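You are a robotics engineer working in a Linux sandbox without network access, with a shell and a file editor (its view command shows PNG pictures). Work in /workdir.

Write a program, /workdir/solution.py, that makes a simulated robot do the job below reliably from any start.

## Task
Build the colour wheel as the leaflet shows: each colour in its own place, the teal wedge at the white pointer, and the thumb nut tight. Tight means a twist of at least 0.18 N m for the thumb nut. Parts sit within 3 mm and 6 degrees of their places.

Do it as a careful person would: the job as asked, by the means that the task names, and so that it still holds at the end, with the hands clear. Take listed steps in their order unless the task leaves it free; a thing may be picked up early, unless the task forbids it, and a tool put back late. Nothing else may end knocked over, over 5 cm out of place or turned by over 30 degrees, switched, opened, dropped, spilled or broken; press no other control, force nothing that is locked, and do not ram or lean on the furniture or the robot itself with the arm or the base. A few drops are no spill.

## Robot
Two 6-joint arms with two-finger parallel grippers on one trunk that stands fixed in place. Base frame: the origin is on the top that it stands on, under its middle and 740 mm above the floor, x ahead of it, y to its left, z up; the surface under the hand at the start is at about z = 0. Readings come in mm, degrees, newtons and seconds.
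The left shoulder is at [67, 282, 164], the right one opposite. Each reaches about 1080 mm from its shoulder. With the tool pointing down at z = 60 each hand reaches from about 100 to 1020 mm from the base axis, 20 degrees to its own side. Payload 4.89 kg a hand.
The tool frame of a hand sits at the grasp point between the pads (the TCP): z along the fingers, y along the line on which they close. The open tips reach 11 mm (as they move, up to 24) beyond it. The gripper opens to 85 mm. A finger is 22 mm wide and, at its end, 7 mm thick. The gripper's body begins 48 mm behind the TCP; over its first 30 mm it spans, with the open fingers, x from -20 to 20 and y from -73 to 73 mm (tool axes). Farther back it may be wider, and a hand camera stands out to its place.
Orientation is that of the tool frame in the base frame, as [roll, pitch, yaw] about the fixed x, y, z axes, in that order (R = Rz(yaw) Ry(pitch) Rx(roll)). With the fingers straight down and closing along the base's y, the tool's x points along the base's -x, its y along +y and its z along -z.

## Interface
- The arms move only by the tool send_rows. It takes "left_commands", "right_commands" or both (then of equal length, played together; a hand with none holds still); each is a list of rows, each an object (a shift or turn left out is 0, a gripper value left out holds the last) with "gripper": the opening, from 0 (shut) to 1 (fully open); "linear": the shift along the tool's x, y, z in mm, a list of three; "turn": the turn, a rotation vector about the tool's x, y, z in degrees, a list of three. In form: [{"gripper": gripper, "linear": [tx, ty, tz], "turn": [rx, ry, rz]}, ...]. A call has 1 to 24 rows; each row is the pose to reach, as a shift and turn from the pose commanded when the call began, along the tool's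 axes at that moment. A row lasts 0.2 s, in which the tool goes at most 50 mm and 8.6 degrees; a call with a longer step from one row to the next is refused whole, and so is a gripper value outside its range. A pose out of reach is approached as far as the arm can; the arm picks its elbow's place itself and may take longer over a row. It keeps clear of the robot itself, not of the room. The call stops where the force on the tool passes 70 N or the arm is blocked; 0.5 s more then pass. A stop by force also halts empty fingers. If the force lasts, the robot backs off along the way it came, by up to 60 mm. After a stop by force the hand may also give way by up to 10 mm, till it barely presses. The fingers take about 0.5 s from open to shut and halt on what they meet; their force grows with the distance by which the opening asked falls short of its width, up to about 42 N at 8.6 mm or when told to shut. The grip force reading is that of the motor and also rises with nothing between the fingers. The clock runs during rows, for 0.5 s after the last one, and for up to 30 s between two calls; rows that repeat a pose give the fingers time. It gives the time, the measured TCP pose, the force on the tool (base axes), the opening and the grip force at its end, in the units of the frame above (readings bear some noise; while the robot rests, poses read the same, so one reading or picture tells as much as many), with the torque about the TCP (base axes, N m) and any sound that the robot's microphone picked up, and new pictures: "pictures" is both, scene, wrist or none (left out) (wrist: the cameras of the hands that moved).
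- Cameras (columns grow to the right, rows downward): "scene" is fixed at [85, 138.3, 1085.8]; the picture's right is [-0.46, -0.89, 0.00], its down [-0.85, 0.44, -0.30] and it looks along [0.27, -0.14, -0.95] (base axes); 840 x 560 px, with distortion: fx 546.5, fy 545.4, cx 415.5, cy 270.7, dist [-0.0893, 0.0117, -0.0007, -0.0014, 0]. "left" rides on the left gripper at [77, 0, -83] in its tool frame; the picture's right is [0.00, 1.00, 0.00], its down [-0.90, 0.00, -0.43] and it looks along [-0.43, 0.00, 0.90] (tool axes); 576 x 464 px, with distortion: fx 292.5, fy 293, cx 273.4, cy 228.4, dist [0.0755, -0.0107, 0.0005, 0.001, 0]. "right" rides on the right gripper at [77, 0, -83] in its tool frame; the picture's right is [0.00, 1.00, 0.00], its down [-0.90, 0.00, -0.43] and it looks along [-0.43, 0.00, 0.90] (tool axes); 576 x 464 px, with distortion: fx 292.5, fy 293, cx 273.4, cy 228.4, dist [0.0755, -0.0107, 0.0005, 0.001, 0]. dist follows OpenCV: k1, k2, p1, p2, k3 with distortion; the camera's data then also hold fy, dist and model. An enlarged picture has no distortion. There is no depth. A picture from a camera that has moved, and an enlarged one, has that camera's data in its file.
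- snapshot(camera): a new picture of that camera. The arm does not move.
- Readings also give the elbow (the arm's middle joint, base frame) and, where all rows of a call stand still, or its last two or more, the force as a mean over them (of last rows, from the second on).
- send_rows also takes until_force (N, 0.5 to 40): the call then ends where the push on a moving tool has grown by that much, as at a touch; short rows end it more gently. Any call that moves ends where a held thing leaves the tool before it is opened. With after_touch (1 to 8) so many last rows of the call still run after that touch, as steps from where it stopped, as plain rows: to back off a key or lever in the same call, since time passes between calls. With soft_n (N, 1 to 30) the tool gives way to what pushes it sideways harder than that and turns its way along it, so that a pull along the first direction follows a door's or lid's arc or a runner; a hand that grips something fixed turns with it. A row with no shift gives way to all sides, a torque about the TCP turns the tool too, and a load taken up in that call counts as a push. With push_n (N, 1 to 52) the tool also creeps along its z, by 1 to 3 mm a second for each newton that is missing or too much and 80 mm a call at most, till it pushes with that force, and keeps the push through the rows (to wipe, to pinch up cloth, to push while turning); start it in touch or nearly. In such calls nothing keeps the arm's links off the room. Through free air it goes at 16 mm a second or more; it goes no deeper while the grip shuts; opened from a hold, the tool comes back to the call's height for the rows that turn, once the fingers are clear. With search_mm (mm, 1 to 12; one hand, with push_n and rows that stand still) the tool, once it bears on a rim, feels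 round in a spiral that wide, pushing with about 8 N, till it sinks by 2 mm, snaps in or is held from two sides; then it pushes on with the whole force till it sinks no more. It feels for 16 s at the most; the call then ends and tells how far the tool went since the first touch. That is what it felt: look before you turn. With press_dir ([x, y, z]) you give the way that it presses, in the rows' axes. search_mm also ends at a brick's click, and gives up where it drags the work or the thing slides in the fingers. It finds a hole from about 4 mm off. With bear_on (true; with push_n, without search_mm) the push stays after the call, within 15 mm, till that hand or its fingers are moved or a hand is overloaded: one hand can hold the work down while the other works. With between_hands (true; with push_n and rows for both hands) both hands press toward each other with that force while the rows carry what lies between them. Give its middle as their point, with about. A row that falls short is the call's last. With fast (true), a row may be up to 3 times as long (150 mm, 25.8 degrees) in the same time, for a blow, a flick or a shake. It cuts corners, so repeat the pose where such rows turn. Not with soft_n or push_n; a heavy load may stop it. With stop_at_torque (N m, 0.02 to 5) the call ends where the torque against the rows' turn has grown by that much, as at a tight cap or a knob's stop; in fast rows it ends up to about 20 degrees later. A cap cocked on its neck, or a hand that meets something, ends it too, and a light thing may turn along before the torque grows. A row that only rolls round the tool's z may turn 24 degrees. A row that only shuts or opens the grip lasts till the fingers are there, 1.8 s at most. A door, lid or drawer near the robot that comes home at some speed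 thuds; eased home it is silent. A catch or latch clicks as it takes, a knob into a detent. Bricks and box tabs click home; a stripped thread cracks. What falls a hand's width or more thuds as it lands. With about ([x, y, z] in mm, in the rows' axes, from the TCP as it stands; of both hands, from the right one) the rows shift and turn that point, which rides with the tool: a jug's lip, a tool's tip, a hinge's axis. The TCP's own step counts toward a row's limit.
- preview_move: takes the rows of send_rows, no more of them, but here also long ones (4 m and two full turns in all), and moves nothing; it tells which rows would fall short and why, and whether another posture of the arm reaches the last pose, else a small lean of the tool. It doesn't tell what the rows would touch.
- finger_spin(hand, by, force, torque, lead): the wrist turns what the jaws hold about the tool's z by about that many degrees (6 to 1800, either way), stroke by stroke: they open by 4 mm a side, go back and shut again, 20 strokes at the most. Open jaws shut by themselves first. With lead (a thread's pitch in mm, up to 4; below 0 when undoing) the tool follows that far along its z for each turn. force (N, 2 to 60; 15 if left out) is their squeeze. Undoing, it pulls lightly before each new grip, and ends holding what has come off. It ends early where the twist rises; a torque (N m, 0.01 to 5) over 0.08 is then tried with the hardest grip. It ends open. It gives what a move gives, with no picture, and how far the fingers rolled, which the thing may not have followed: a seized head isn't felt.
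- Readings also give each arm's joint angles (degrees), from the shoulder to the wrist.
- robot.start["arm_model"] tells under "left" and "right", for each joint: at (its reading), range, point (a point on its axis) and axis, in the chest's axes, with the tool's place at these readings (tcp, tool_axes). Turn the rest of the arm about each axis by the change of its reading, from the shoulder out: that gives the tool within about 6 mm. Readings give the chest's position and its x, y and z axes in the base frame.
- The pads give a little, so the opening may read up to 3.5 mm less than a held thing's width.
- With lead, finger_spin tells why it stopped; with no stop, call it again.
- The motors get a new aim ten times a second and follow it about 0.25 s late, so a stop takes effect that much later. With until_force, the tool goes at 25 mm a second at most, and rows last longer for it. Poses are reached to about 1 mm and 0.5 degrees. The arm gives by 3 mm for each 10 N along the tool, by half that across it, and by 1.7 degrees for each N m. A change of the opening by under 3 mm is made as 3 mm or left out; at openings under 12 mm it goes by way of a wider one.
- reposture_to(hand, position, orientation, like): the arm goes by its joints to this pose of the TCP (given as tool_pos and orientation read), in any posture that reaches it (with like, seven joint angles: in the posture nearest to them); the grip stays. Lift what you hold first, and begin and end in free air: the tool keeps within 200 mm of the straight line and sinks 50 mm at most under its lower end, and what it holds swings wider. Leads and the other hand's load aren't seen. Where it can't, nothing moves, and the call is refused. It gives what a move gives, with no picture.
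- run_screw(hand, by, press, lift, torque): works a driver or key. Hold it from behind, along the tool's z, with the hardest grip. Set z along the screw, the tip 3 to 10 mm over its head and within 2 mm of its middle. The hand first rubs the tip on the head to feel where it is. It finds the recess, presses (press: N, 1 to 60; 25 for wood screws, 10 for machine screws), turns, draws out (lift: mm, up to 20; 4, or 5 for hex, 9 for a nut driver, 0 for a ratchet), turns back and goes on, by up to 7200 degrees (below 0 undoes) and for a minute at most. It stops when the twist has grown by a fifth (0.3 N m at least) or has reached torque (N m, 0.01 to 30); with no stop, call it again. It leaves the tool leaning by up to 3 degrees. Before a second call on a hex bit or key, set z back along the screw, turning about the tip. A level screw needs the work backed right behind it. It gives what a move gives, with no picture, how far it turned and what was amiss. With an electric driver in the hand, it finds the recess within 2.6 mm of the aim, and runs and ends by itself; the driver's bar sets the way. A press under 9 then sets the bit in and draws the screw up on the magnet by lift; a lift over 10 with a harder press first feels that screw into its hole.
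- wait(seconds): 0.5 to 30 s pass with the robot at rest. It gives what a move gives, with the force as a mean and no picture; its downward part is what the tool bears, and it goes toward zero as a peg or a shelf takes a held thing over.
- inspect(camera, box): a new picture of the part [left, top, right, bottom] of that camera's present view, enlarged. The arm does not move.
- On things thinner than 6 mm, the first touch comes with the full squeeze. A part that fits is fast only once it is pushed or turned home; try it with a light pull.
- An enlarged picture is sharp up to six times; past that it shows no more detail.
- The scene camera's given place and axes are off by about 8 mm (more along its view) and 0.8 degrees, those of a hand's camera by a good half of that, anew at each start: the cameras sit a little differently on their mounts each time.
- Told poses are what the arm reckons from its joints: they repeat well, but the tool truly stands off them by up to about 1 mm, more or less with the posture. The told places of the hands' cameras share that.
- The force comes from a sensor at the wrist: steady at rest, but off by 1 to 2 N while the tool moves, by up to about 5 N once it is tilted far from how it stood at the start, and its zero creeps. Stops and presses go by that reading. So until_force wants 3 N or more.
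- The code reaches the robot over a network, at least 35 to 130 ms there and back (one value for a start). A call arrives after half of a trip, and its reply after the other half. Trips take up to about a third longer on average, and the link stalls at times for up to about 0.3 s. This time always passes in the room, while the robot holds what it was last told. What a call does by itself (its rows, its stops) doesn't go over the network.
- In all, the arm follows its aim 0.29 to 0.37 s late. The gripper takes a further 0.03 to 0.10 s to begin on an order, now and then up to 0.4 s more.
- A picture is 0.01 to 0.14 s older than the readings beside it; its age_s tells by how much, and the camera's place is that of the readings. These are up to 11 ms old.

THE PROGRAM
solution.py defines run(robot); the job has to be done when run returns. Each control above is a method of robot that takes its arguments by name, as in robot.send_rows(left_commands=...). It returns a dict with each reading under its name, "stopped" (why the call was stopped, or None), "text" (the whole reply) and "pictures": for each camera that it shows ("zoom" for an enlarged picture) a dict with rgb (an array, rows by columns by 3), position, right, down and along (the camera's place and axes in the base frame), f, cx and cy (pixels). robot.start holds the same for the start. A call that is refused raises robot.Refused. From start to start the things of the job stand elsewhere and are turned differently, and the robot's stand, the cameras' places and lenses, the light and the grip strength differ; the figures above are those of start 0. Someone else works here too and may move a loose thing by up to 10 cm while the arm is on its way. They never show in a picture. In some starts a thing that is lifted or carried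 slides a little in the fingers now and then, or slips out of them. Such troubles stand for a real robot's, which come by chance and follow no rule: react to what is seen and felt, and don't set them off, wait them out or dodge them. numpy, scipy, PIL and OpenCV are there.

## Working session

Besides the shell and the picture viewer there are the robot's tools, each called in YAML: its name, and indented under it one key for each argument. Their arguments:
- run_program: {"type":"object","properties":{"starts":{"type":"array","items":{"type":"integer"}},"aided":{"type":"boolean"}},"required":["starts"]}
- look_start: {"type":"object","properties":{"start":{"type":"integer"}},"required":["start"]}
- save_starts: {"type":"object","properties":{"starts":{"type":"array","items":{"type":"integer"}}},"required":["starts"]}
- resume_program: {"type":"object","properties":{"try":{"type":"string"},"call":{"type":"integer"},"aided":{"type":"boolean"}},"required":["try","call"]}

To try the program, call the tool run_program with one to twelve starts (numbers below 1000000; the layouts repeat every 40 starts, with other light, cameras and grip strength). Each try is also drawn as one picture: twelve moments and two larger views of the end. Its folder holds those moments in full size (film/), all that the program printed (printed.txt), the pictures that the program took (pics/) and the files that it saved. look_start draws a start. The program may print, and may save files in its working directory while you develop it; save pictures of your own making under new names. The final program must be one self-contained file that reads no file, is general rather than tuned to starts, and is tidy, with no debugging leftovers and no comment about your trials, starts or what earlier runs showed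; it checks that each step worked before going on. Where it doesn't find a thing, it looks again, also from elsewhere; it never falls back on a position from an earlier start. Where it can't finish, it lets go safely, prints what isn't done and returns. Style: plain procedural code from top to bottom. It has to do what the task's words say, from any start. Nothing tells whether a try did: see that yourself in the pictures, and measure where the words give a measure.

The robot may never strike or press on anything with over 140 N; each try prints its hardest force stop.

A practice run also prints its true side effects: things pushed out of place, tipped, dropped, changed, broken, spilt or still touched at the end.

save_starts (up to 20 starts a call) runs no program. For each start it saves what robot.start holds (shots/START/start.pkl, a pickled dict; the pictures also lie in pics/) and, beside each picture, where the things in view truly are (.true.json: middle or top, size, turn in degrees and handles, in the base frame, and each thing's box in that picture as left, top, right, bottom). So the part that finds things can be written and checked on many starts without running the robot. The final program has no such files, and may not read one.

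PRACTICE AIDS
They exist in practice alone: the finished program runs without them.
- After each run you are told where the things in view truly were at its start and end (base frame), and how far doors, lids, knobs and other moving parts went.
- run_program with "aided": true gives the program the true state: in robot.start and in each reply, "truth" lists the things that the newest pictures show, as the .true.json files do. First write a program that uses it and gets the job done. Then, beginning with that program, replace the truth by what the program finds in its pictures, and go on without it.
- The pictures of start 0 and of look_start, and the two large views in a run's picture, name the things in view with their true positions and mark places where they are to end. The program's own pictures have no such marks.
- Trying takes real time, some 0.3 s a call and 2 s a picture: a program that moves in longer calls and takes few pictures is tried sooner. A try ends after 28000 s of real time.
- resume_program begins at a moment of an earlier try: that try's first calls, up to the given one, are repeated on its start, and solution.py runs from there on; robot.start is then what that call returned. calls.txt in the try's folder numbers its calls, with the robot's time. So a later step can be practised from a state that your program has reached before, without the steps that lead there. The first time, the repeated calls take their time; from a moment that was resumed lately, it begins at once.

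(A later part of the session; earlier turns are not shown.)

```bash
cd /workdir/dev; cat src/f_handling.py src/g_job.py
```

```text
# ---------------------------------------------------------------- choosing a grasp

SPINS = turns(Z, np.arange(0, 360, 15))
SPARE = 16  # how much wider than a part the fingers open to come round it
BACK = pose(-70 * Z)  # from a grasp to where the hand stands off and looks
SIDE_GRIPS = {"disc": (11, 36, 22), "nut": (20, 30, 27)}  # for a part that lies: where to hold it, its width and length


def grasp_at(at, across, depth, cost, spins=SPINS, end=0, lean=90, shallow=False):
    """A grasp whose fingertips reach depth beyond a pose in the part's frame; it may also be spun about the part."""
    return Record(tools=spins @ at @ up(depth - tip_of(across)), width=across, cost=cost + 8 * shallow,
                  end=end, lean=lean, shallow=shallow)


def grasps(kind):
    """The ways to hold a part: from one of its ends or, if it has toppled, from the side or at its edges."""
    for end, across, depth in SHAPES[kind].grips:
        for lean in 0, 12, -12, 25, -25, 38, -38, 50, -50:
            at = up(depth + end * dot(np.abs(spoke(lean)), (8, 11, 0))) @ turns(Y, 90 + 90 * end + lean)
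            yield grasp_at(at, across, 8, abs(lean) / 3, end=end, lean=lean, shallow=0 < depth < 3)
    if kind in SIDE_GRIPS:
        height, diameter, length = SIDE_GRIPS[kind]
        for roll in 0, 180:
            for lean in 70, 90, 110:
                yield grasp_at(up(height) @ turns(Y, lean) @ turns(Z, roll), diameter, 5, 15)
            for depth in 5, -1:
                yield grasp_at(up(length / 2) @ turns(Y, 90) @ turns(Z, roll + 90), length, depth, 20 - depth)
    for roll in turns(Z, [0, 180]) if kind == "wedge" else ():
        for x, across, sign in (-8, 41, 1), (22, 57, -1):
            for lean in 0, 30, 55, 80:
                yield grasp_at(pose((x, 0, 5)) @ turns(Y, sign * lean) @ roll, across, 8, 15, SPINS[:1], -1, lean)
        for side in 1, -1:
            for way in 78, 108, 138:
                at = pose((19, -19 * side, 7)) @ turns(Z, way * side - 90) @ turns(X, -90) @ roll
                yield grasp_at(at, 14, 7, 15, SPINS[:1])


def work_effort(hand, tools, across, thing):
    """How unhandy it is to take or leave a part with the tool at each of these poses."""
    slant = tilt_of(DOWN @ tools)
    cost = np.where(slant < 56, slant / 3, np.inf) + sameness(hand, postures_of(hand, tools), S.misses)
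    for at, opening in ((tools, across + SPARE), (tools, across), (tools @ BACK, across + SPARE),
                        (tools @ up(-25), across + SPARE), (up(12) @ tools @ up(-12), across)):
        free = np.isfinite(cost)
        if free.any():
            cost[free] += effort(hand, postures_of(hand, at[free]), opening, posture(hand), ignore=thing) / 3
    return cost


def rests(hand, thing, tilt):
    """Poses with this tilt in which a part could be left on free spots of the board, handy to be taken up again."""
    body, aslant = SHAPES[thing.kind], 0 < tilt < 180
    spots = places((-70, -20, 30, 80), (-350, -300, -250, -200, 200, 250, 300, 350))
    room = np.min([norm((spots - middle_of(other))[:, :2], axis=1) - SHAPES[other.kind].radius
                   for other in all_but(thing)], axis=0) - body.radius
    cost = np.abs(postures_of(hand, pose(spots) @ DOWN)[:, 1] - 380) + 5 * np.maximum(70 - room, 0)
    best = [k for k in np.argsort(cost) if room[k] > -20][:6]
    lying = turns(Z, np.arange(0, 360, 30) if aslant else [0]) @ turns(Y, tilt) @ pose(-body.middle)
    poses = (pose(spots[best])[:, None] @ lying).reshape(-1, 1, 4, 4) @ SPINS
    poses = up(BOARD_TOP - apply(poses, body.corners)[..., 2].min(-1)) @ poses
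    again = np.min([work_effort(hand, poses[:, :1] @ grasp.tools[::6], grasp.width, thing).min(1)
                    for grasp in grasps(thing.kind)
                    if grasp.end == (-1 if tilt == 180 else 1) and abs(grasp.lean) == 50 * aslant], axis=0)
    return poses[[k for k in np.argsort(again) if again[k] < again.min() + 25][:24 if aslant else 3]].reshape(-1, 4, 4)


def rolled_level(thing):
    """A part's pose; a round part is taken as rolled about its axis so that its y is level."""
    if thing.kind == "wedge":
        return thing.pose
    axis = thing.pose[:3, 2]
    return pose(thing.pose[:3, 3]) @ turns(Z, np.degrees(np.arctan2(axis[1], axis[0]))) @ turns(Y, tilt_of(thing.pose))


def plan_grasp(name):
    """The best grasp that takes a part to its seat, or else to a rest from which it is easier to take.

    A wedge that is left aslant on the board tips back on to its base.
    """
    thing, best = S.things[name], Record(cost=np.inf)
    part, seat, options = rolled_level(thing), S.wheel.pose @ seat_of(name), []
    for hand in S.hands:
        for grasp in grasps(thing.kind):
            cost = work_effort(hand, part @ grasp.tools, grasp.width, thing) + grasp.cost
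            if np.isfinite(cost).any():
                options.append((hand, grasp, cost))
    options.sort(key=lambda option: option[2].min())
    aslant = [(50, 200), (70, 280)] if thing.kind == "wedge" else [(90, 240)]
    for tilt, detour in (None, 0), (0, 110), *aslant, (180, 420):
        goals = {}
        for hand, grasp, cost in options:
            if cost.min() + detour > best.cost or (tilt is None and thing.kind == "nut" and grasp.lean):
                continue
            if tilt is not None and hand not in goals:
                goals[hand] = rests(hand, thing, tilt)
            tools = seat @ grasp.tools if tilt is None else goals[hand] @ grasp.tools[0]
            there = work_effort(hand, up(5) @ tools, grasp.width, thing)
            cost = cost + detour + (there if tilt is None and thing.kind == "wedge" else there.min(initial=np.inf))
            if cost.min() < best.cost:
                best = Record(cost=cost.min(), hand=hand, width=grasp.width, rest=tilt, part=part,
                              tool=grasp.tools[cost.argmin()], shallow=grasp.shallow)
    return best if np.isfinite(best.cost) else None


# ---------------------------------------------------------------- taking a part and setting it down

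def holds(hand, thing):
    return -4.5 < width(hand) - thing.width < 3


def feel(hand, goal, step, force=5):
    """Moves slowly toward the goal and stops at a touch. Tells whether it got there untouched."""
    return straight(hand, goal, step, until_force=force)


def rise(hand, height):
    """Lifts the tool by that much or by less, aslant where the robot is in the way. Tells whether it came up freely."""
    for share in 1, 0.4:
        for lean in 0, 0.5, 1, 4:
            way = Z - lean * S.aim[hand][:3, 2]
            path = line(S.aim[hand], pose(share * height * way / way[2]) @ S.aim[hand], 12)
            if in_reach(hand, path):
                return send(hand, path, until_force=7)
    return True


def let_go(hand, opening):
    """Opens the fingers and draws the hand back."""
    set_fingers(hand, opening)
    straight(hand, S.aim[hand] @ BACK, 18)


def take(name, plan):
    """Stands off from a part, looks where it lies now and grips it."""
    hand, thing = plan.hand, S.things[name]
    standoff, there = postures_of(hand, plan.part @ plan.tool @ np.array([BACK, np.eye(4)]))
    S.misses.append((hand, there))
    if not (make_way(hand, [standoff, there]) and travel(hand, standoff, plan.width + SPARE)):
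        return False
    view, level = photograph(hand, middle_of(thing), 130), abs(plan.part[2, 2]) > 0.999
    at, score = fit(view, thing.kind, plan.part, 4, (2, 0.7, 0.2, 5) if level else (2, 2, 8, 8))
    goal = at @ plan.tool
    if score < 0.45 or norm((at - plan.part)[:3, 3]) > 8 or not in_reach(hand, line(S.aim[hand], goal, 15)):
        return False
    thing.pose, thing.width = at, plan.width
    S.upset.add(name)
    straight(hand, goal @ up(-45))
    deeper = up(3.5 * plan.shallow)  # a shallow grip feels for the surface that the part lies on
    clear = feel(hand, goal @ up(-6), 4, 7) and feel(hand, goal @ deeper, 1.2)
    if (inv(goal) @ S.aim[hand])[2, 3] < -3.5:
        straight(hand, goal @ BACK, 15)
        return False
    if plan.shallow or not clear:  # the tips reach farther as they shut, so the arm needs time to give
        for spare in np.linspace(SPARE, 0, 6)[1:]:
            set_fingers(hand, plan.width + spare)
    set_fingers(hand, 0)
    if not holds(hand, thing):
        let_go(hand, plan.width + SPARE)
        return False
    if thing.kind == "washer" and "stand" not in S.things:
        S.things["stand"] = Record(kind="washer", pose=at)
    thing.held = inv(S.aim[hand]) @ at
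    S.misses.pop()
    return True


def slide_out(washer):
    """Slides the washer outward under the shut fingertips if it lies among the knobs, where no grip has room."""
    x, y, z = apply(inv(S.wheel.pose), washer.pose[:3, 3])[0]
    if not (42 < np.hypot(x, y) < 82 and z < 62):
        return False
    lane = S.wheel.pose @ turns(Z, 18 + 36 * (np.degrees(np.arctan2(y, x)) // 36))
    tools = pose(washer.pose[:3, 3] + 65 * Z) @ turns(Z, yaw_of(lane) + np.array([0, 180])) @ DOWN
    for hand in S.hands:
        postures = postures_of(hand, tools)
        if go_to_best(hand, postures, effort(hand, postures, 85, posture(hand))):
            set_fingers(hand, 0)
            feel(hand, up(-48) @ S.aim[hand], 2.4)
            for radius in max(np.hypot(x, y), 52), 90:
                shift = (apply(lane, radius * X)[0] - tool(hand)[:3, 3]) * (1, 1, 0)
                straight(hand, pose(shift) @ S.aim[hand], 3, push_n=4)
                S.aim[hand] = tool(hand)
            straight(hand, S.aim[hand] @ BACK, 18)
            return True
    return False


def carry(hand, thing, goals, height):
    """Carries a part to that height over the handiest of the goals, and gives that goal."""
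    tools = goals @ inv(thing.held)
    cost = work_effort(hand, up(5) @ tools, thing.width, thing)
    load = thing, apply(thing.held, SHAPES[thing.kind].corners[::3])
    for k in np.argsort(cost)[:4]:
        if np.isfinite(cost[k]) and holds(hand, thing):
            above, there = postures_of(hand, up([height, 0]) @ tools[k])
            if make_way(hand, [above, there]) and travel(hand, above, load=load):
                return goals[k]
            S.misses.append((hand, there))
    return None


def see_held(hand, thing):
    """Measures how a part sits in the fingers now. Tells whether it is there."""
    thing.pose = tool(hand) @ thing.held
    if not holds(hand, thing):
        return False
    view = photograph(hand, middle_of(thing), 2.6 * SHAPES[thing.kind].radius + 20)
    at, score = fit(view, thing.kind, view.tool @ thing.held, 3, (3, 3, 3, 5))
    if score < 0.55:
        at, score = best_of([(at, score + 0.05)] + [
            fit(view, thing.kind, view.tool @ pose(shift) @ thing.held @ pose(turn=lean * thing.held[1, :3]), 4, (4, 4, 8, 8))
            for shift in (0 * Z, 5 * Z, 5 * X, -5 * X) for lean in (0, -10, 10)])
    if score > 0.35:
        thing.pose, thing.held = at, inv(view.tool) @ at
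    return score > 0.35


def has_room(hand, thing, goal):
    """Whether the hand can set a part at the goal and draw back, as the part now sits in the fingers."""
    tools = up(5) @ goal @ inv(thing.held) @ np.array([np.eye(4), BACK])
    own, rest = gaps(hand, postures_of(hand, tools), thing.width, ignore=thing)
    return own.min() > -5 and rest.min() > -3


def put_down(hand, thing, tilt):
    """Lays a held part on a free spot of the board or, failing that, on whatever is right under it."""
    goal = carry(hand, thing, rests(hand, thing, tilt), 50)
    if not holds(hand, thing):
        return
    if see_held(hand, thing) and goal is not None and has_room(hand, thing, goal):
        straight(hand, up(14) @ goal @ inv(thing.held), 12)
    lowest = apply(S.aim[hand] @ thing.held, SHAPES[thing.kind].corners)[:, 2].min()
    feel(hand, up(-lowest - 3) @ S.aim[hand], max(lowest / 20, 1.2))
    thing.pose = tool(hand) @ thing.held
    let_go(hand, thing.width + SPARE)


def home_in(hand, goal):
    """Comes down to goal from one side, again and again with a better aim, until the tool reads right."""
    aim = goal
    for _ in range(4):
        way = up([6, 6, 6, 6, 6, 4.5, 3, 1.5, 0, 0]) @ aim
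        way[1:3] = pose(2 * spoke(posture(hand)[0] + 90)) @ way[1:3]
        if not send(hand, way, until_force=6):
            return
        miss = (tool(hand) - goal)[:3, 3]
        if norm(miss[:2]) < 0.3:
            return
        aim = pose(-miss) @ aim


def press(hand, **options):
    """Presses lightly where the tool stands."""
    S.now = S.robot.send_rows(**{hand + "_commands": [{"linear": [0, 0, 0]}] * 4}, **options)
    S.aim[hand] = tool(hand)


def put_in(hand, name):
    """Lines a held part up over its seat by eye and lowers it in by feel. Tells whether it went in."""
    thing, seat = S.things[name], seat_of(name)
    entry = (43.5 if thing.kind in ("wedge", "disc") else 84) - seat[2, 3]
    short = {"washer": 7, "nut": 9.3}.get(thing.kind, 3)  # how far over its seat it may stop: on the pads or the thread
    goals = S.wheel.pose @ (seat[None] if thing.kind == "wedge" else seat @ SPINS)
    goal = carry(hand, thing, goals, max(entry + 20, 44))
    seat = goal if goal is None else inv(S.wheel.pose) @ goal
    if goal is None or not (see_held(hand, thing) and see_wheel(photograph(hand))):
        return False
    for radius in 2, 3, 4:
        if not has_room(hand, thing, S.wheel.pose @ seat):
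            return False
        feel(hand, up(entry + 7.5) @ S.wheel.pose @ seat @ inv(thing.held), 5)
        if not (see_held(hand, thing) and has_room(hand, thing, S.wheel.pose @ seat)):
            return False
        see_wheel(photograph(hand))
        goal = S.wheel.pose @ seat @ inv(thing.held)
        home_in(hand, up(entry + 2) @ goal)
        feel(hand, up(goal[2, 3] - 2 - tool(hand)[2, 3]) @ S.aim[hand], 1 + entry / 50)
        touched = tool(hand)[2, 3] - goal[2, 3]
        if thing.kind == "nut" and holds(hand, thing):  # it may hang on the stud's chamfer
            press(hand, push_n=6)
        if tool(hand)[2, 3] - goal[2, 3] > short and holds(hand, thing):
            press(hand, push_n=8, search_mm=radius, press_dir=(-S.aim[hand][2, :3]).tolist())
        height = tool(hand)[2, 3] - goal[2, 3]
        if height < short or (thing.kind == "nut" and height < touched - 2.2):
            thing.pose = tool(hand) @ thing.held
            return holds(hand, thing)
    return False


def twist(hand, nut):
    """Turns the nut on with the hardest grip, a little at a time. Tells whether that takes a firm twist."""
    straight(hand, S.aim[hand] @ turns(Z, -30))
    idle, torques = S.now[hand + "_wrist_torque"][2], []
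    set_fingers(hand, 0)
    for _ in range(14):
        straight(hand, S.aim[hand] @ turns(Z, 2))
        torques.append(S.now[hand + "_wrist_torque"][2] - idle)
        if len(torques) > 2 and not 0.07 < np.median(torques[-3:]) < 0.34:
            break
    return holds(hand, nut) and np.sort(torques)[-2] > 0.26


def tighten(hand, nut):
    """Runs the nut down its stud and pulls it tight. Tells whether it is."""
    for _ in range(6):
        S.now = S.robot.finger_spin(hand=hand, by=1800, force=15, torque=0.3, lead=1.25)
        S.aim[hand] = tool(hand)
        if twist(hand, nut):
            return True
        if not holds(hand, nut):
            break
    return False


# ---------------------------------------------------------------- the job

def attempt(name):
    """Takes a part to its seat or, if it lies too awkwardly for that, to a better rest. Tells whether it is seated."""
    if name == "washer" and slide_out(S.things[name]):
        return False
    plan = plan_grasp(name)
    if plan is None or not take(name, plan):
        return False
    hand, thing = plan.hand, S.things[name]
    on_stud = thing.kind in ("hub", "washer", "nut") and norm((thing.pose - S.wheel.pose)[:2, 3]) < 5
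    started = on_stud and thing.kind == "nut"
    free = started or rise(hand, max((96 if on_stud else 80) - thing.pose[2, 3], 30))
    if started or (free and plan.rest is None and put_in(hand, name)):
        fast = thing.kind != "nut" or tighten(hand, thing)
        let_go(hand, thing.width + 10)
        return fast and (check_seat(hand, name) or in_seat(name))
    if free and holds(hand, thing) and plan.rest is None:
        S.misses.append((hand, posture(hand)))
        free = rise(hand, 45)
    if free and holds(hand, thing):
        put_down(hand, thing, plan.rest or 0)
    elif holds(hand, thing):  # it is caught on something
        thing.pose = tool(hand) @ thing.held
        let_go(hand, thing.width + SPARE)
    if width(hand) > thing.width + 4:
        if plan.rest is None:
            overview()
        return False
    thing.pose = tool(hand) @ thing.held  # it has slipped out: look first under where the hand was
    thing.pose[2, 3] = min(grounds_near(middle_of(thing), 0))
    over_seat = norm((thing.pose - S.wheel.pose @ seat_of(name))[:2, 3]) < 15
    return over_seat and thing.kind != "nut" and in_seat(name)


def install(name):
    """Brings one part into its seat, with as many fresh looks and grasps as that takes."""
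    S.looks, S.misses = [], []
    for tries in range(1, 15):
        if not find_part(name):
            S.upset.add(name)
            return
        if attempt(name):
            S.seated.append(name)
            note_wheel(S.wheel.pose)
            return
        if tries % 5 == 0:  # the find may be a mistaken one
            del S.things[name]


def review(names):
    """Looks over the whole wheel, and strikes out those of the parts that are not in their seats."""
    view = overview()
    for name in names:
        if name in S.seated and not ((view and shows_seated(view, name)) or in_seat(name) or out_of_time()):
            S.seated.remove(name)


def install_all(names):
    """Seats these parts; one that fails gets another go when the others are out of the way."""
    for _ in range(3):
        for name in names:
            if name not in S.seated:
                install(name)
        review(names)
        if all(name in S.seated for name in names):
            return True
    return False


def build():
    if not locate_wheel():
        return
    for hand in SIDE:
        calibrate(hand)
    if not S.hands:
        return
    survey()
    wedges, discs, stack = list(KIT)[:10], list(KIT)[10:14], list(KIT)[14:]
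    for names in wedges, discs, *([name] for name in stack), discs:
        if not install_all(names):
            break
    for hand in SIDE:
        if abs(tool(hand)[1, 3] - S.wheel.pose[1, 3]) < 250:
            travel(hand, parks(hand)[0])


def begin(robot):
    S.robot, S.now = robot, robot.start
    S.aim = {hand: tool(hand) for hand in SIDE}
    S.mount = {hand: inv(tool(hand)) @ camera_of(robot.start["pictures"][hand]) for hand in SIDE}
    S.skew = {hand: np.eye(4) for hand in SIDE}
    S.board_tones = {hand: np.zeros(3) for hand in SIDE}
    S.wheel, S.board, S.pointer, S.things, S.upset = Record(kind="wheel"), None, 0.0, {}, set()
    S.hands, S.seated, S.looks, S.misses = [], [], [], []


def run(robot):
    begin(robot)
    try:
        build()
    except robot.Refused as refusal:
        print("The robot refused a step:", refusal)
        for hand in SIDE:
            if width(hand) < 40:  # it may hold a part: set that down on whatever is under it
                feel(hand, up(30 - tool(hand)[2, 3]) @ S.aim[hand], 4)
                let_go(hand, width(hand) + SPARE)
    missing = [name for name in KIT if name not in S.seated]
    print("Not done: " + ", ".join(missing) if missing else "The wheel is built and the thumb nut is tight.")
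```

```bash
cd /workdir; ls runs/036_start258 runs/036_start258/film | head -40; ls runs/036_start258/pics | wc -l; sed -n '315,330p' runs/036_start258/calls.txt | cut -c1-260; cat dev/stack.py; grep -n "^ *32[0-4] " runs/036_start258/log.txt | cut -c1-250 | head -20
```

```text
runs/036_start258:
calls.txt
ck_0013_install_washer.pkl
ck_0133_put_in_washer.pkl
ck_0154_install_washer.pkl
ck_0198_put_in_washer.pkl
ck_0222_install_washer.pkl
ck_0268_put_in_washer.pkl
ck_0288_install_washer.pkl
film
film.png
fits
log.txt
pics
printed.txt
solution.py

runs/036_start258/film:
00_996s.png
01_1049s.png
02_1105s.png
03_1165s.png
04_1227s.png
05_1294s.png
06_1294s.png
07_1363s.png
08_1435s.png
09_1511s.png
10_1593s.png
11_1666s.png
134
315 453.3 s preview_move
316 455.2 s send_rows
317 455.5 s preview_move
318 456.5 s send_rows
319 460.4 s send_rows
320 461.4 s send_rows
321 462.5 s wait
322 462.6 s inspect
323 463.8 s wait
324 463.9 s inspect
325 465.9 s send_rows
326 467.1 s wait
327 467.1 s inspect
328 468.3 s wait
329 468.4 s inspect
330 471.2 s send_rows
"""practice only: lets the stacked parts fall over the built wheel, again and again, to test the recovery"""
import wrap,cw,pickle,numpy as np
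from cw import *
from PIL import Image
flag=[False]; rng=[None]
def drop(h,name):
    t=S.things[name]; r=rng[0]; flag[0]=False
    p=apply(S.wheel.pose,r.uniform(25,95)*spoke(r.uniform(0,360))+72*Z)[0]
    cw.carry(h,t,pose(p)@SPINS,r.uniform(15,45) if name!='hub plate' else r.uniform(15,30))
    cw.set_fingers(h,t.width+8); cw.set_fingers(h,0); wrap.log('DROPPED',name,apply(inv(S.wheel.pose),p)[0].round())
def rig(seed):
    rng[0]=np.random.default_rng(seed); put0,check0=cw.put_in,cw.check_seat
    def put_in(h,name):
        if flag[0] and abs(180-tilt_of(S.aim[h]))<60: drop(h,name); return False
        return put0(h,name)
    def tighten(h,nut):
        if flag[0]:
            cw.rise(h,30); drop(h,'thumb nut'); nut.pose=tool(h)@nut.held; nut.pose[2,3]=44; return False
        return True
    cw.put_in=put_in; cw.tighten=tighten; cw.check_seat=lambda h,n: n=='thumb nut' or check0(h,n)
def cycle(name,limit=300):
    if name in S.seated: S.seated.remove(name)
    flag[0]=True; t0=S.now['t']; cw.TIME_LIMIT=t0+limit; cw.install(name); ok=name in S.seated and not flag[0]
    wrap.log('RESULT',name,ok); print(name[:3],int(ok),int(S.now['t']-t0),end='; '); cw.TIME_LIMIT=1e9
    if ok and name=='thumb nut': S.things[name].pose=up(7)@S.things[name].pose
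    return ok
def aside(name):
    if name in S.seated: S.seated.remove(name)
    wrap.cur[0]=name; S.misses=[]; S.looks=[]
    p=cw.find_part(name) and cw.plan_grasp(name)
    if p and cw.take(name,p): cw.rise(p.hand,45); cw.put_down(p.hand,S.things[name],0)
def resumed(robot,seed,nuts,washers,hubs=0):
    def body(r):
        wrap.resume(r,'/workdir/runs/028_start258/ck_0710_put_in_thumb_nut.pkl')
        h='left'; S.aim[h]=tool(h); wrap.cur[0]='thumb nut'; cw.rise(h,25); cw.see_wheel(photograph(h)); cw.put_down(h,S.things['thumb nut'],0); rig(seed); ok=True
        for k in range(washers):
            ok=cycle('washer')
            if not ok: break
        if ok and hubs: aside('washer')
        for k in range(hubs):
            if not cycle('hub plate'): break
    wrap.main(robot,body)
240: 320 1401.1    ! send_rows stopped in row 16 (left hand): the force on the tool changed by as much as was asked; the commanded pose now lies on the row's line, as far along as the tool got |  F [-1.5, -0.7, 2.2] T [0.1, -0.22, 0.0] P [288.1, 214.
241: 321 1406.0    = feel False 
242: 324 1410.7   = slide_out True 
243: 324 1410.7  spot washer [288.6 214.3  51.6] 210 170 0.15
```

```bash
cd /workdir/dev; cat src/c_pictures.py src/e_search.py
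```

```text
# ---------------------------------------------------------------- pictures

def camera_of(picture):
    axes = np.transpose([picture["right"], picture["down"], picture["along"]])
    return pose(picture["position"], np.degrees(Rotation.from_matrix(axes).as_rotvec()))


def project(view, points):
    local = (points - view.camera[:3, 3]) @ view.camera[:3, :3]
    return view.f * local[..., :2] / np.maximum(local[..., 2:], 1) + view.centre


def sample(image, pixels):
    pixels = np.atleast_2d(pixels).astype(np.float32)
    flat = pixels if pixels.ndim == 3 else pixels[None]
    values = cv2.remap(image, flat, None, cv2.INTER_LINEAR, borderMode=cv2.BORDER_REPLICATE)
    return values if pixels.ndim == 3 else values[0]


def in_frame(view, points, border=3):
    pixels = project(view, points)
    return ((pixels > border) & (pixels < np.array(view.rgb.shape[1::-1]) - border)).all(-1)


def finger_solids(opening):
    """Convex solids, in the tool's frame, that cover what a hand's camera sees of its fingers."""
    half, tip = opening / 2, tip_of(opening)
    boxes = [(11, half + 0.5, half + 9, tip - 40, tip), (11, half + 3, half + 17, tip - 62, tip - 20),
             (18, half, 76, -90, tip - 52)]
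    return [block(-x, x, *sorted((side * y0, side * y1)), z0, z1).planes
            for x, y0, y1, z0, z1 in boxes for side in (1, -1)]


def view_of(picture, hand, opening):
    """A picture with its true camera, the tool's pose, and its colours made ready for finding edges."""
    told, light = camera_of(picture), np.log(picture["rgb"].astype(np.float32) + 30)
    tones = light @ np.float32([[0.33, 1.1, 0], [0.45, -1.1, 0.8], [0.22, 0, -0.8]])
    return Record(hand=hand, rgb=picture["rgb"], f=picture["f"], centre=np.array([picture["cx"], picture["cy"]]),
                  told=told, camera=told @ S.skew[hand], tool=told @ inv(S.mount[hand]), fingers=finger_solids(opening),
                  tones=cv2.GaussianBlur(tones, (0, 0), 0.8))


def photograph(hand, target=None, span=None):
    """The whole view of a hand's camera, or an enlarged part that is span wide at the target."""
    settle()
    lens = S.robot.start["pictures"][hand]
    size = np.array(lens["rgb"].shape[1::-1])
    middle = half = size / 2
    if span:
        x, y, z = apply(inv(tool(hand) @ S.mount[hand] @ S.skew[hand]), target)[0]
        half = half * np.clip(lens["f"] * span / z / size[0], 0.17, 1)
        bulge = 1 + lens.get("dist", [0])[0] * (x * x + y * y) / (z * z)
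        middle = np.clip(lens["f"] * bulge * np.array([x, y]) / z + (lens["cx"], lens["cy"]), half, size - half)
    box = [int(round(value)) for value in (*(middle - half), *(middle + half))]
    return view_of(S.robot.inspect(camera=hand, box=box)["pictures"]["zoom"], hand, width(hand))


def lookouts(hand, target, distance):
    """Postures from which a hand's camera has the target in plain view, and how unhandy each is.

    From afar it looks steeply down. From near by it looks aslant, so that a part's sides show.
    """
    leans = [Z * 0] + [lean * spoke(angle) for lean in (15, 32, 48) for angle in range(0, 360, 45)]
    tools = (pose(turn=leans)[:, None] @ turns(Z, np.arange(0, 360, 30)) @ DOWN).reshape(-1, 4, 4)
    eye, best_slant = S.mount[hand][:3, 3], 12 if distance > 250 else 24
    sight = np.linspace(eye, eye + distance * turns(Y, -best_slant)[:3, 2], 10)
    tools[:, :3, 3] = target - tools[:, :3, :3] @ sight[-1]
    postures = postures_of(hand, tools)
    cost = effort(hand, postures, 85, posture(hand), least=25) + sameness(hand, postures, S.looks)
    blocked = gaps(hand, postures, 85, sight[2:], other=parks(OTHER[hand])[-1])[0] < 14
    slant = np.degrees(np.arccos(-tools[:, 2, :3] @ unit(sight[-1] - eye)))
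    return postures, np.where(blocked, np.inf, cost + np.abs(slant - best_slant) / 2 + tilt_of(DOWN @ tools) / 10)


def go_to_best(hand, postures, cost):
    """Takes the open hand to the handiest of the postures that it can get to."""
    for k in np.argsort(cost)[:4]:
        if np.isfinite(cost[k]) and make_way(hand, [postures[k]]) and travel(hand, postures[k], 85):
            return True
    return False


# ---------------------------------------------------------------- finding the wheel and the parts

def look(target, distance, span=None, hands=None, wrist=None):
    """A picture of the target by the hand that gets there best, with its wrist near the angles given."""
    if out_of_time():
        return None
    options = [(hand, *lookouts(hand, target, distance)) for hand in hands or S.hands]
    for hand, postures, cost in sorted(options, key=lambda option: option[2].min()):
        if wrist is not None:
            cost = cost + np.abs(postures[:, 3:] - wrist).sum(1)
        if go_to_best(hand, postures, cost):
            S.looks.append((hand, posture(hand)))
            return photograph(hand, target, span)
    settle()
    return None


def yaw_of(at):
    return np.degrees(np.arctan2(at[1, 0], at[0, 0]))


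def locate_wheel():
    """Looks over the table until the wheel shows."""
    for hand, x, y in [("left", 340, 190), ("right", 340, -120), ("left", 340, 400), ("left", 300, 50),
                       ("right", 340, -380), ("left", 450, 250), ("right", 450, -200)]:
        view = look(np.array([x, y, 0.0]), 460, hands=[hand])
        at = view and find_wheel(view, np.arange(-88, 90, 4))
        if at is not None:
            S.wheel.pose = S.board = pose(at[:3, 3] * (1, 1, 0), yaw_of(at) * Z)
            S.things["wheel"] = S.wheel
            return True
    return False


def note_pointer(view, at):
    """Adds to the count of how much lighter the wheel is at its far mark than at its near one."""
    marks = np.array([[x, y, 37] for x in (114, 116, 118) for y in (-4, -2, 0, 2, 4)])
    marks = apply(at @ turns(Z, [0, 180]), marks)
    if in_sight(view, marks.reshape(-1, 3)).all():
        far, near = np.percentile(sample(view.tones, project(view, marks))[..., 0], 20, axis=1)
        S.pointer += far - near


def calibrate(hand):
    """Learns how a hand's camera sits on its mount, from the wheel as seen with the wrist turned various ways."""
    sightings = []
    for wrist in (0, 90, -110), (20, 90, -40), (-10, 105, 40), (0, 75, 110), (0, 90, 0), (-20, 80, -70):
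        view = look(apply(S.wheel.pose, 44 * Z)[0], 290, 340, [hand], wrist)
        at = view and find_wheel(view, yaw_of(S.wheel.pose) + np.array([-1.5, 0, 1.5]))
        if at is not None:
            note_pointer(view, at)
            sightings.append((view.told, inv(view.camera) @ at))
        if len(sightings) == 4:
            break
    else:
        return
    marks = 100 * spoke([0, 90, 180, 270]) + 44 * Z

    def misfit(values):
        skew, wheel = pose(values[:3], values[3:6]), pose(values[6:9], values[9:])
        apart = [apply(told @ skew @ seen, marks) - apply(wheel, marks) for told, seen in sightings]
        return np.r_[np.ravel(apart), values[:11] / (8, 8, 8, 1, 1, 1, np.inf, np.inf, 0.3, 0.05, 0.05)]

    values = least_squares(misfit, np.r_[np.zeros(6), S.wheel.pose[:3, 3], turn_of(S.wheel.pose)]).x
    S.skew[hand] = pose(values[:3], values[3:6])
    S.wheel.pose = S.board = pose(values[6:9], values[9:])
    S.hands.append(hand)


def seat_of(name):
    """A part's seat in the wheel's frame."""
    return turns(Z, 180 * (S.pointer < 0)) @ SEATS[name]


def note_wheel(at):
    """Notes where the wheel stands now, and with it the parts that it holds."""
    S.wheel.pose = pose(at[:3, 3], yaw_of(at) * Z)
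    for name in S.seated:
        S.things[name].pose = S.wheel.pose @ seat_of(name)


def all_but(thing):
    return [other for other in S.things.values() if other is not thing]


def see_wheel(view):
    """Measures where the wheel stands now, as a push may shift it a little. Tells whether it shows."""
    best = None, 0
    for shift in 0 * Z, *(2 * spoke([0, 90, 180, 270])):
        best = best_of([best, fit(view, "wheel", pose(shift) @ S.wheel.pose, 2.5, (1.5, 1.5, 0.1, 0.3), all_but(S.wheel))])
        if best[1] > 0.58:
            break
    if best[1] > 0.42:
        note_wheel(best[0])
    return best[1] > 0.42


def overview():
    """A picture of the whole wheel from above, which is sought anew if it has been moved."""
    for distance in 290, 400, 400:
        view = look(apply(S.wheel.pose, 44 * Z)[0], distance, 1.2 * distance)
        if view is None or see_wheel(view):
            return view
        at = find_wheel(view, yaw_of(S.wheel.pose) + np.arange(-40, 41, 4))
        if at is not None:
            note_wheel(at)
    return None


def take_in(finds, names, least):
    """Shares out the kit's names among the finds and notes where the named parts lie. Tells whether all do."""
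    table = np.zeros((len(KIT), len(finds)))
    for row, name in enumerate(KIT):
        for column, find in enumerate(finds):
            stayed = name in S.things and norm(middle_of(find) - middle_of(S.things[name])) < 18
            tumbled = find.kind == "wedge" and tilt_of(find.pose) > 40  # so it is the one that has been dropped
            table[row, column] = max(worth(find, name) + 0.1 * stayed, 0) * (name in names or not tumbled)
    named = {list(KIT)[row]: finds[column] for row, column in zip(*linear_sum_assignment(-table))}
    found = {name: named[name] for name in names if name in named and worth(named[name], name) > least}
    S.things.update(found)
    return len(found) == len(names)


def places(xs, ys):
    return apply(S.board, np.array([(x, y, 20) for y in ys for x in xs]))


def survey():
    """Looks over the board on both sides of the wheel and notes the parts."""
    finds = []
    for target in places((50, -130), (380, 200, -200, -380)):
        view = look(target, 380, 440)
        finds += detect(view, SEARCHES) if view else []
    take_in(distinct(finds), KIT, 0.12)


def mimics(view, find, poses):
    """Whether a find may be a wedge or a seat at one of the poses, as a wedge's plain underside fits those as well."""
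    eye = view.camera[:3, 3]
    apart = segment_distance(poses[:, :3, 3] + 10 * Z, eye, 2 * find.pose[:3, 3] - eye)
    return tilt_of(find.pose) > 135 and ((apart < 16) & (poses[:, :3, 0] @ find.pose[:3, 0] > 0.75)).any()


def finds_of(view, name, grounds):
    """What a picture shows of this part's kind; if the part may have been upset, also however it has tumbled."""
    kind = KIT[name][0]
    searches, tumbles = ([search for search in table if search[0] == kind] for table in (SEARCHES, TUMBLES))
    finds = [find for ground in grounds for find in detect(view, searches, ground)]
    if kind == "nut" and name in S.upset:
        finds += [find for ground in grounds for find in toppled_nuts(view, ground)]
    if name not in S.upset or not tumbles or (kind == "wedge" and any(worth(find, name) > 0.35 for find in finds)):
        return distinct(finds)
    tumbled = [find for ground in grounds for find in detect(view, tumbles, ground, name)]
    alike = np.array([find.pose for find in finds] + [S.wheel.pose @ seat_of(other) for other in list(KIT)[:10]])
    return distinct(finds + [find for find in tumbled if kind != "wedge" or not mimics(view, find, alike)])


def spot(name, target, distance, span, least):
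    """Looks for one part around the target; on the wheel too, if it may have been dropped there."""
    view = look(target, distance, span)
    grounds = grounds_near(target, span / 2) if name in S.upset else [8]
    return view is not None and take_in(finds_of(view, name, grounds), [name], least)


def find_part(name):
    """Looks closely at a part. If it is not where it was, looks round that place and then everywhere, twice."""
    targets = [*places((50, -130), (380, 200, 0, -200, -380)), *places((-40, -240), (470, 290, 100, -100, -290, -470))]
    if name in S.things:
        last = middle_of(S.things[name])
        if spot(name, last, 210, 170, 0.15):
            return True
        targets = [last, last] + sorted(targets, key=lambda target: norm(target - last))
    return any(spot(name, target, 360, 380, least) and spot(name, middle_of(S.things[name]), 210, 170, least)
               for least in (0.25, 0.1) for target in targets)


def shows_seated(view, name):
    """Whether a picture shows a part in its seat."""
    thing, seat = S.things[name], S.wheel.pose @ seat_of(name)
    at, score = fit(view, thing.kind, seat, 2, (1.5, 0.3, 0.5, 1.5), all_but(thing))
    return score > 0.48 and norm((at - seat)[:3, 3]) < 2.2


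def check_seat(hand, name):
    """Looks from where a hand stands whether a part lies in its seat."""
    kind = KIT[name][0]
    see_wheel(photograph(hand))
    middle = apply(S.wheel.pose @ seat_of(name), SHAPES[kind].middle)[0]
    return shows_seated(photograph(hand, middle, 3.6 * SHAPES[kind].radius), name)


def in_seat(name):
    """Whether a part lies in its seat, as two out of three close looks from different sides tell."""
    middle, votes = apply(S.wheel.pose @ seat_of(name), SHAPES[KIT[name][0]].middle)[0], []
    while votes.count(True) < 2 and votes.count(False) < 2:
        view = look(middle, 210, 300)
        votes.append(bool(view and check_seat(view.hand, name)))
    return votes[-1]
```

```bash
cd /workdir; cat dev/fv.py | head -30; grep -n "inspect" runs/036_start258/calls.txt | awk -F: '{print $2}' | awk '$1>1030 && $1<1060'; ls runs/036_start258/pics | sed -n '60,90p'; ls runs/036_start258/fits | sed -n '55,80p'; tail -3 runs/036_start258/calls.txt
```

```text
from tv import *
np.set_printoptions(precision=2,suppress=True,linewidth=200)
def load(f):
    d=pickle.load(open(f,'rb')); v=d['view']; v.rgb=cv2.imdecode(v.rgb,1)
    light=np.log(v.rgb.astype(np.float32)+30); v.tones=cv2.GaussianBlur(light@np.float32([[0.33,1.1,0],[0.45,-1.1,0.8],[0.22,0,-0.8]]),(0,0),.8); return d
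def show(d,scale=1):
    v=d['view']
    if 'found' in d: return draw(v,[(t.kind,t.pose,f"{t.kind} {t.score:.2f}") for t in d['found']],scale)
    return draw(v,[(d['kind'],d['at'],f"{d['score']:.2f}")],scale)
if __name__=='__main__':
    # fv.py cols width run:n,n,n ...
    ims=[]
    for a in sys.argv[3:]:
        r,ns=a.split(':')
        for n in ns.split(','):
            raw=n.endswith('r'); d=load(glob.glob(f'/workdir/runs/{r}/fits/{int(n.rstrip("r")):04d}*')[0]); ims.append(d['view'].rgb if raw else show(d))
    sheet(ims,int(sys.argv[1]),int(sys.argv[2]))
1039 1396.0 s inspect
1051 1416.4 s inspect
1236_zoom.png
1240_zoom.json
1240_zoom.png
1244_zoom.json
1244_zoom.png
1248_zoom.json
1248_zoom.png
1252_zoom.json
1252_zoom.png
1256_zoom.json
1256_zoom.png
1260_zoom.json
1260_zoom.png
1272_zoom.json
1272_zoom.png
783_zoom.json
783_zoom.png
787_zoom.json
787_zoom.png
796_zoom.json
796_zoom.png
800_zoom.json
800_zoom.png
816_zoom.json
816_zoom.png
821_zoom.json
821_zoom.png
841_zoom.json
841_zoom.png
853_zoom.json
853_zoom.png
0055_see_held.pkl
0056_see_wheel.pkl
0057_see_held.pkl
0058_see_wheel.pkl
0059_see_wheel.pkl
0060_shows_seated.pkl
0061_spot.pkl
0062_spot.pkl
0063_take.pkl
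0064_spot.pkl
0065_spot.pkl
0066_spot.pkl
0067_spot.pkl
0068_spot.pkl
0069_spot.pkl
0070_spot.pkl
0071_spot.pkl
0072_spot.pkl
0073_spot.pkl
0074_spot.pkl
0075_spot.pkl
0076_spot.pkl
0077_spot.pkl
0078_spot.pkl
0079_spot.pkl
0080_spot.pkl
1213 1662.3 s send_rows
1214 1664.4 s send_rows
1215 1666.0 s send_rows
```

```bash
cd /workdir/dev; export OMP_NUM_THREADS=1 OPENBLAS_NUM_THREADS=1; python3 fv.py 3 520 036_start258:64r,65r,66r,67r; ls /workdir/runs/036_start258/fits | tail -22 | tr '\n' ' '
```

```text
0099_spot.pkl 0100_spot.pkl 0101_spot.pkl 0102_spot.pkl 0103_spot.pkl 0104_spot.pkl 0105_spot.pkl 0106_spot.pkl 0107_spot.pkl 0108_spot.pkl 0109_spot.pkl 0110_spot.pkl 0111_spot.pkl 0112_spot.pkl 0113_spot.pkl 0114_spot.pkl 0115_spot.pkl 0116_spot.pkl 0117_spot.pkl 0118_spot.pkl 0119_spot.pkl 0120_spot.pkl 
```

View /workdir/dev/a.png

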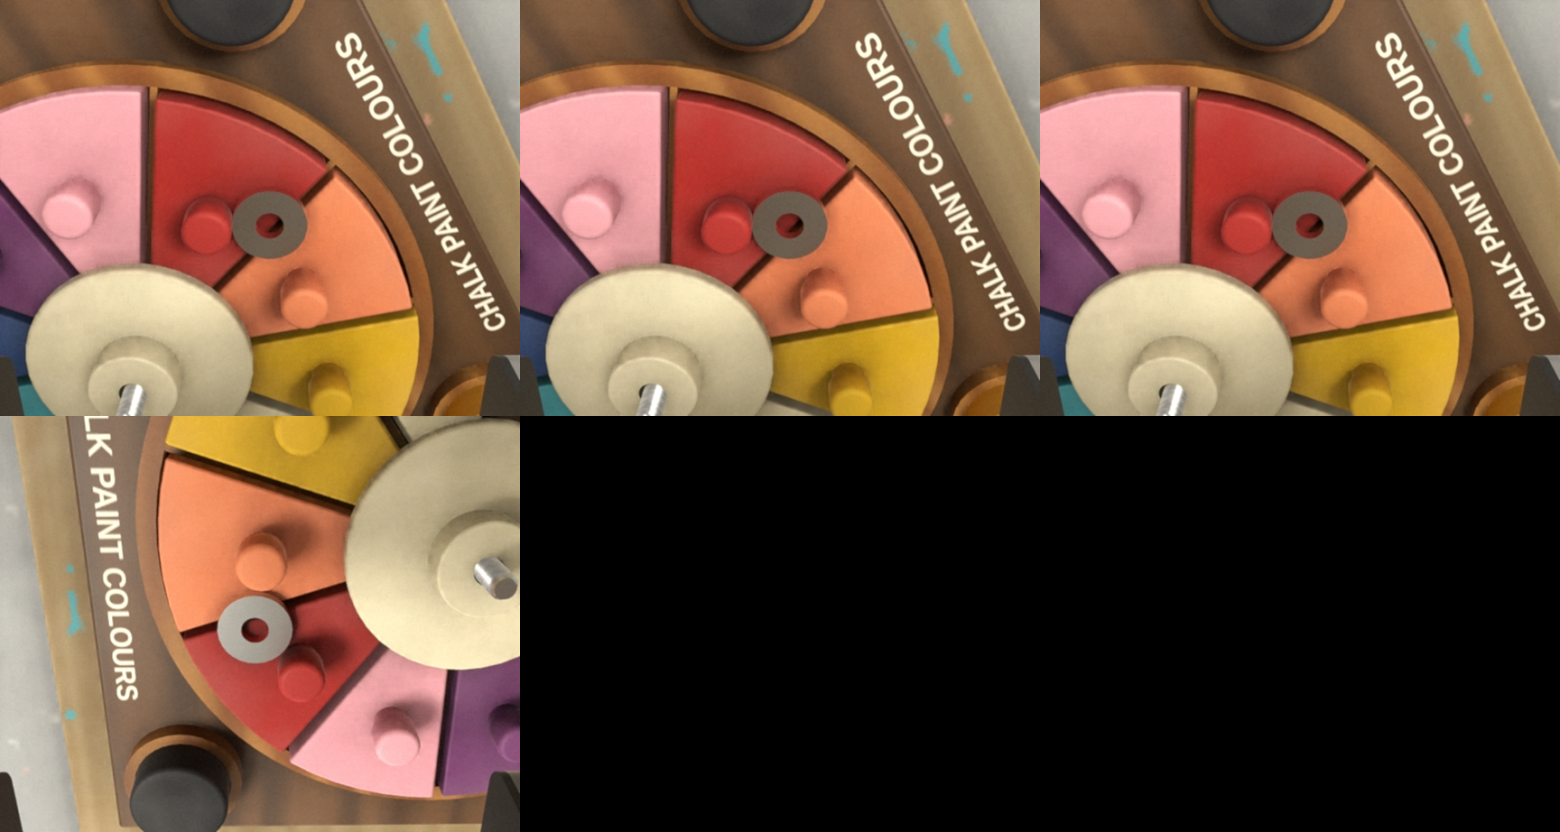

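```bash
cd /workdir/dev; export OMP_NUM_THREADS=1 OPENBLAS_NUM_THREADS=1; cp -r src src_v8; cat ed.py; cat wrap.py | head -90
```

```text
def sub(f,a,b):
    f='/workdir/dev/src/'+f; s=open(f).read(); assert s.count(a)==1,(f,a,s.count(a)); open(f,'w').write(s.replace(a,b))
def func(f,name,new):
    """replace a whole top-level function"""
    import re
    f='/workdir/dev/src/'+f; s=open(f).read(); m=re.search(r'^def '+name+r'\(.*?(?=^\S|\Z)',s,re.S|re.M) if False else None
    a=s.index('def '+name+'('); m=re.search(r'\n\n\n\S',s[a:]); b=a+m.start() if m else len(s.rstrip('\n'))
    open(f,'w').write(s[:a]+new.strip('\n')+s[b:] if new else s[:a-3]+s[b:])
"""dev wrapper: logs to log.txt, saves fits and checkpoints"""
import sys,os,time,pickle,traceback,copy
import numpy as np, cv2
cv2.setNumThreads(1)
import cw
from cw import *
np.set_printoptions(precision=2,suppress=True,linewidth=200)
LOG=open('log.txt','a',buffering=1); depth=[0]; calls=[0]; stack=[]; cur=['']; lastreply=[None]; lastprev=['']
def log(*a): print(f"{calls[0]:4d} {S.now['t'] if hasattr(S,'now') else 0:6.1f} "+' '*depth[0]+' '.join(str(x) for x in a),file=LOG)
def short(v):
    if isinstance(v,np.ndarray):
        if v.shape==(4,4): return f"<{v[:3,3].round(1)} t{tilt_of(v):.1f}>"
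        return str(v.round(1)) if v.size<8 else f"arr{v.shape}"
    if isinstance(v,Record):
        if hasattr(v,'rgb'): return f"view({v.hand})"
        if hasattr(v,'cost'): return f"plan({v.hand} cost {v.cost:.0f} rest {v.rest} w{v.width} lean {180-tilt_of(v.tool):.0f} U{postures_of(v.hand,v.part@v.tool).round()})"
        return f"{v.kind}{middle_of(v).round(1)}t{tilt_of(v.pose):.0f}"+(f" s{v.score:.2f}" if hasattr(v,'score') else '')+(f" c{(v.colour*100).round()}" if hasattr(v,'colour') else '')
    if isinstance(v,(list,tuple)): return '['+', '.join(short(x) for x in v)+']'
    if isinstance(v,dict): return '{..}'
    if isinstance(v,float): return f"{v:.2f}"
    return str(v)
class Proxy:
    def __init__(s,r): s.r=r; s.start=r.start; s.Refused=r.Refused
    def __getattr__(s,k):
        f=getattr(s.r,k)
        def g(**kw):
            try: r=f(**kw)
            except s.Refused as x: log('REFUSED',k,x); calls[0]+=1; raise
            calls[0]+=1
            if k=='send_rows': lastreply[0]=r
            if k=='preview_move': lastprev[0]=r['text']
            if r.get('stopped') or k=='finger_spin' or 'search_mm' in kw or 'sound' in r['text'] or 'heard' in r['text']:
                h='left' if 'left_commands' in kw or kw.get('hand')=='left' else 'right'
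                log('!',k,r.get('stopped'),'|',' '.join(l for l in r['text'].split('\n') if not l.startswith(('left','right','chest','t:','stopped')))[:420],'F',r.get(h+'_force'),'T',r.get(h+'_wrist_torque'),'P',r.get(h+'_tool_pos'),'w',r.get(h+'_grip_width'))
            return r
        return g
def state(): return {k:v for k,v in vars(S).items() if k not in('robot','now')}
def trace(n,args=True):
    f=getattr(cw,n)
    def g(*a,**k):
        if n=='install': cur[0]=a[0]
        if n in('install','tighten','put_in'): pickle.dump(state(),open(f'ck_{calls[0]:04d}_{n}_{cur[0].replace(" ","_")}.pkl','wb'))
        if args: log(n,*[short(x)[:70] for x in a])
        depth[0]+=1; stack.append(n); t=time.process_time()
        try: r=f(*a,**k)
        finally: depth[0]-=1; stack.pop()
        if args or not(r is True or r is np.True_ or isinstance(r,np.ndarray) or (n=='found_seated' and r is False)): log(' =',n,short(r),f"cpu{time.process_time()-t:.1f}" if time.process_time()-t>1 else '')
        return r
    setattr(cw,n,g)
def install_hooks():
    for n in 'locate_wheel calibrate survey install spot take put_in put_down tighten review in_seat slide_out'.split(): hasattr(cw,n) and trace(n)
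    for n in 'plan_grasp detect check_seat carry travel make_way feel see_held see_wheel shows_seated twist rise'.split(): hasattr(cw,n) and trace(n,False)
    send0=cw.send
    def send(h,path,*a,**k):
        r=send0(h,path,*a,**k)
        if not r and not lastreply[0].get('stopped'): log('send short',h,'U',postures_of(h,path[-1]).round(),'at',posture(h).round(),'J',S.now[h+'_joint angles'],'|',' '.join(l for l in lastreply[0]['text'].split('\n') if not l.startswith(('left','right','chest','t:')))[:300])
        return r
    cw.send=send
    reach0=cw.in_reach
    def in_reach(h,path):
        r=reach0(h,path)
        if not r: log('in_reach False',h,postures_of(h,path[-1]).round(),len(path),' '.join(lastprev[0].split('\n'))[:600])
        return r
    cw.in_reach=in_reach
    straight0=cw.straight
    def straight(h,*a,**k):
        r=straight0(h,*a,**k)
        if stack and stack[-1]=='twist': log('tz',S.now[h+'_wrist_torque'][2])
        return r
    cw.straight=straight
    holds0=cw.holds
    def holds(h,t):
        r=holds0(h,t)
        if not r: log('holds False',width(h),t.width)
        return r
    cw.holds=holds
    press0=cw.press
    def press(h,**k):
        z=tool(h)[2,3]; press0(h,**k); log('press',k.get('search_mm'),'dz',round(tool(h)[2,3]-z,1),'base',(tool(h)@S.things[cur[0]].held-S.wheel.pose)[:3,3].round(1))
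    cw.press=press
    home0=cw.home_in
    def home_in(h,g):
        c=calls[0]; home0(h,g); log('home_in',calls[0]-c,(tool(h)-g)[:3,3].round(2))
    cw.home_in=home_in
    fit0=cw.fit; os.makedirs('fits',exist_ok=True); cnt=[0]
    def save(view,**kw):
        v=copy.copy(view); del v.tones; v.rgb=cv2.imencode('.png',view.rgb)[1]; cnt[0]+=1
        pickle.dump(dict(view=v,name=cur[0],call=calls[0],**kw),open(f'fits/{cnt[0]:04d}_{stack[-1] if stack else ""}.pkl','wb')); return cnt[0]
    last=[None]
    def fit(view,kind,guess,reach,*a,**k):
```

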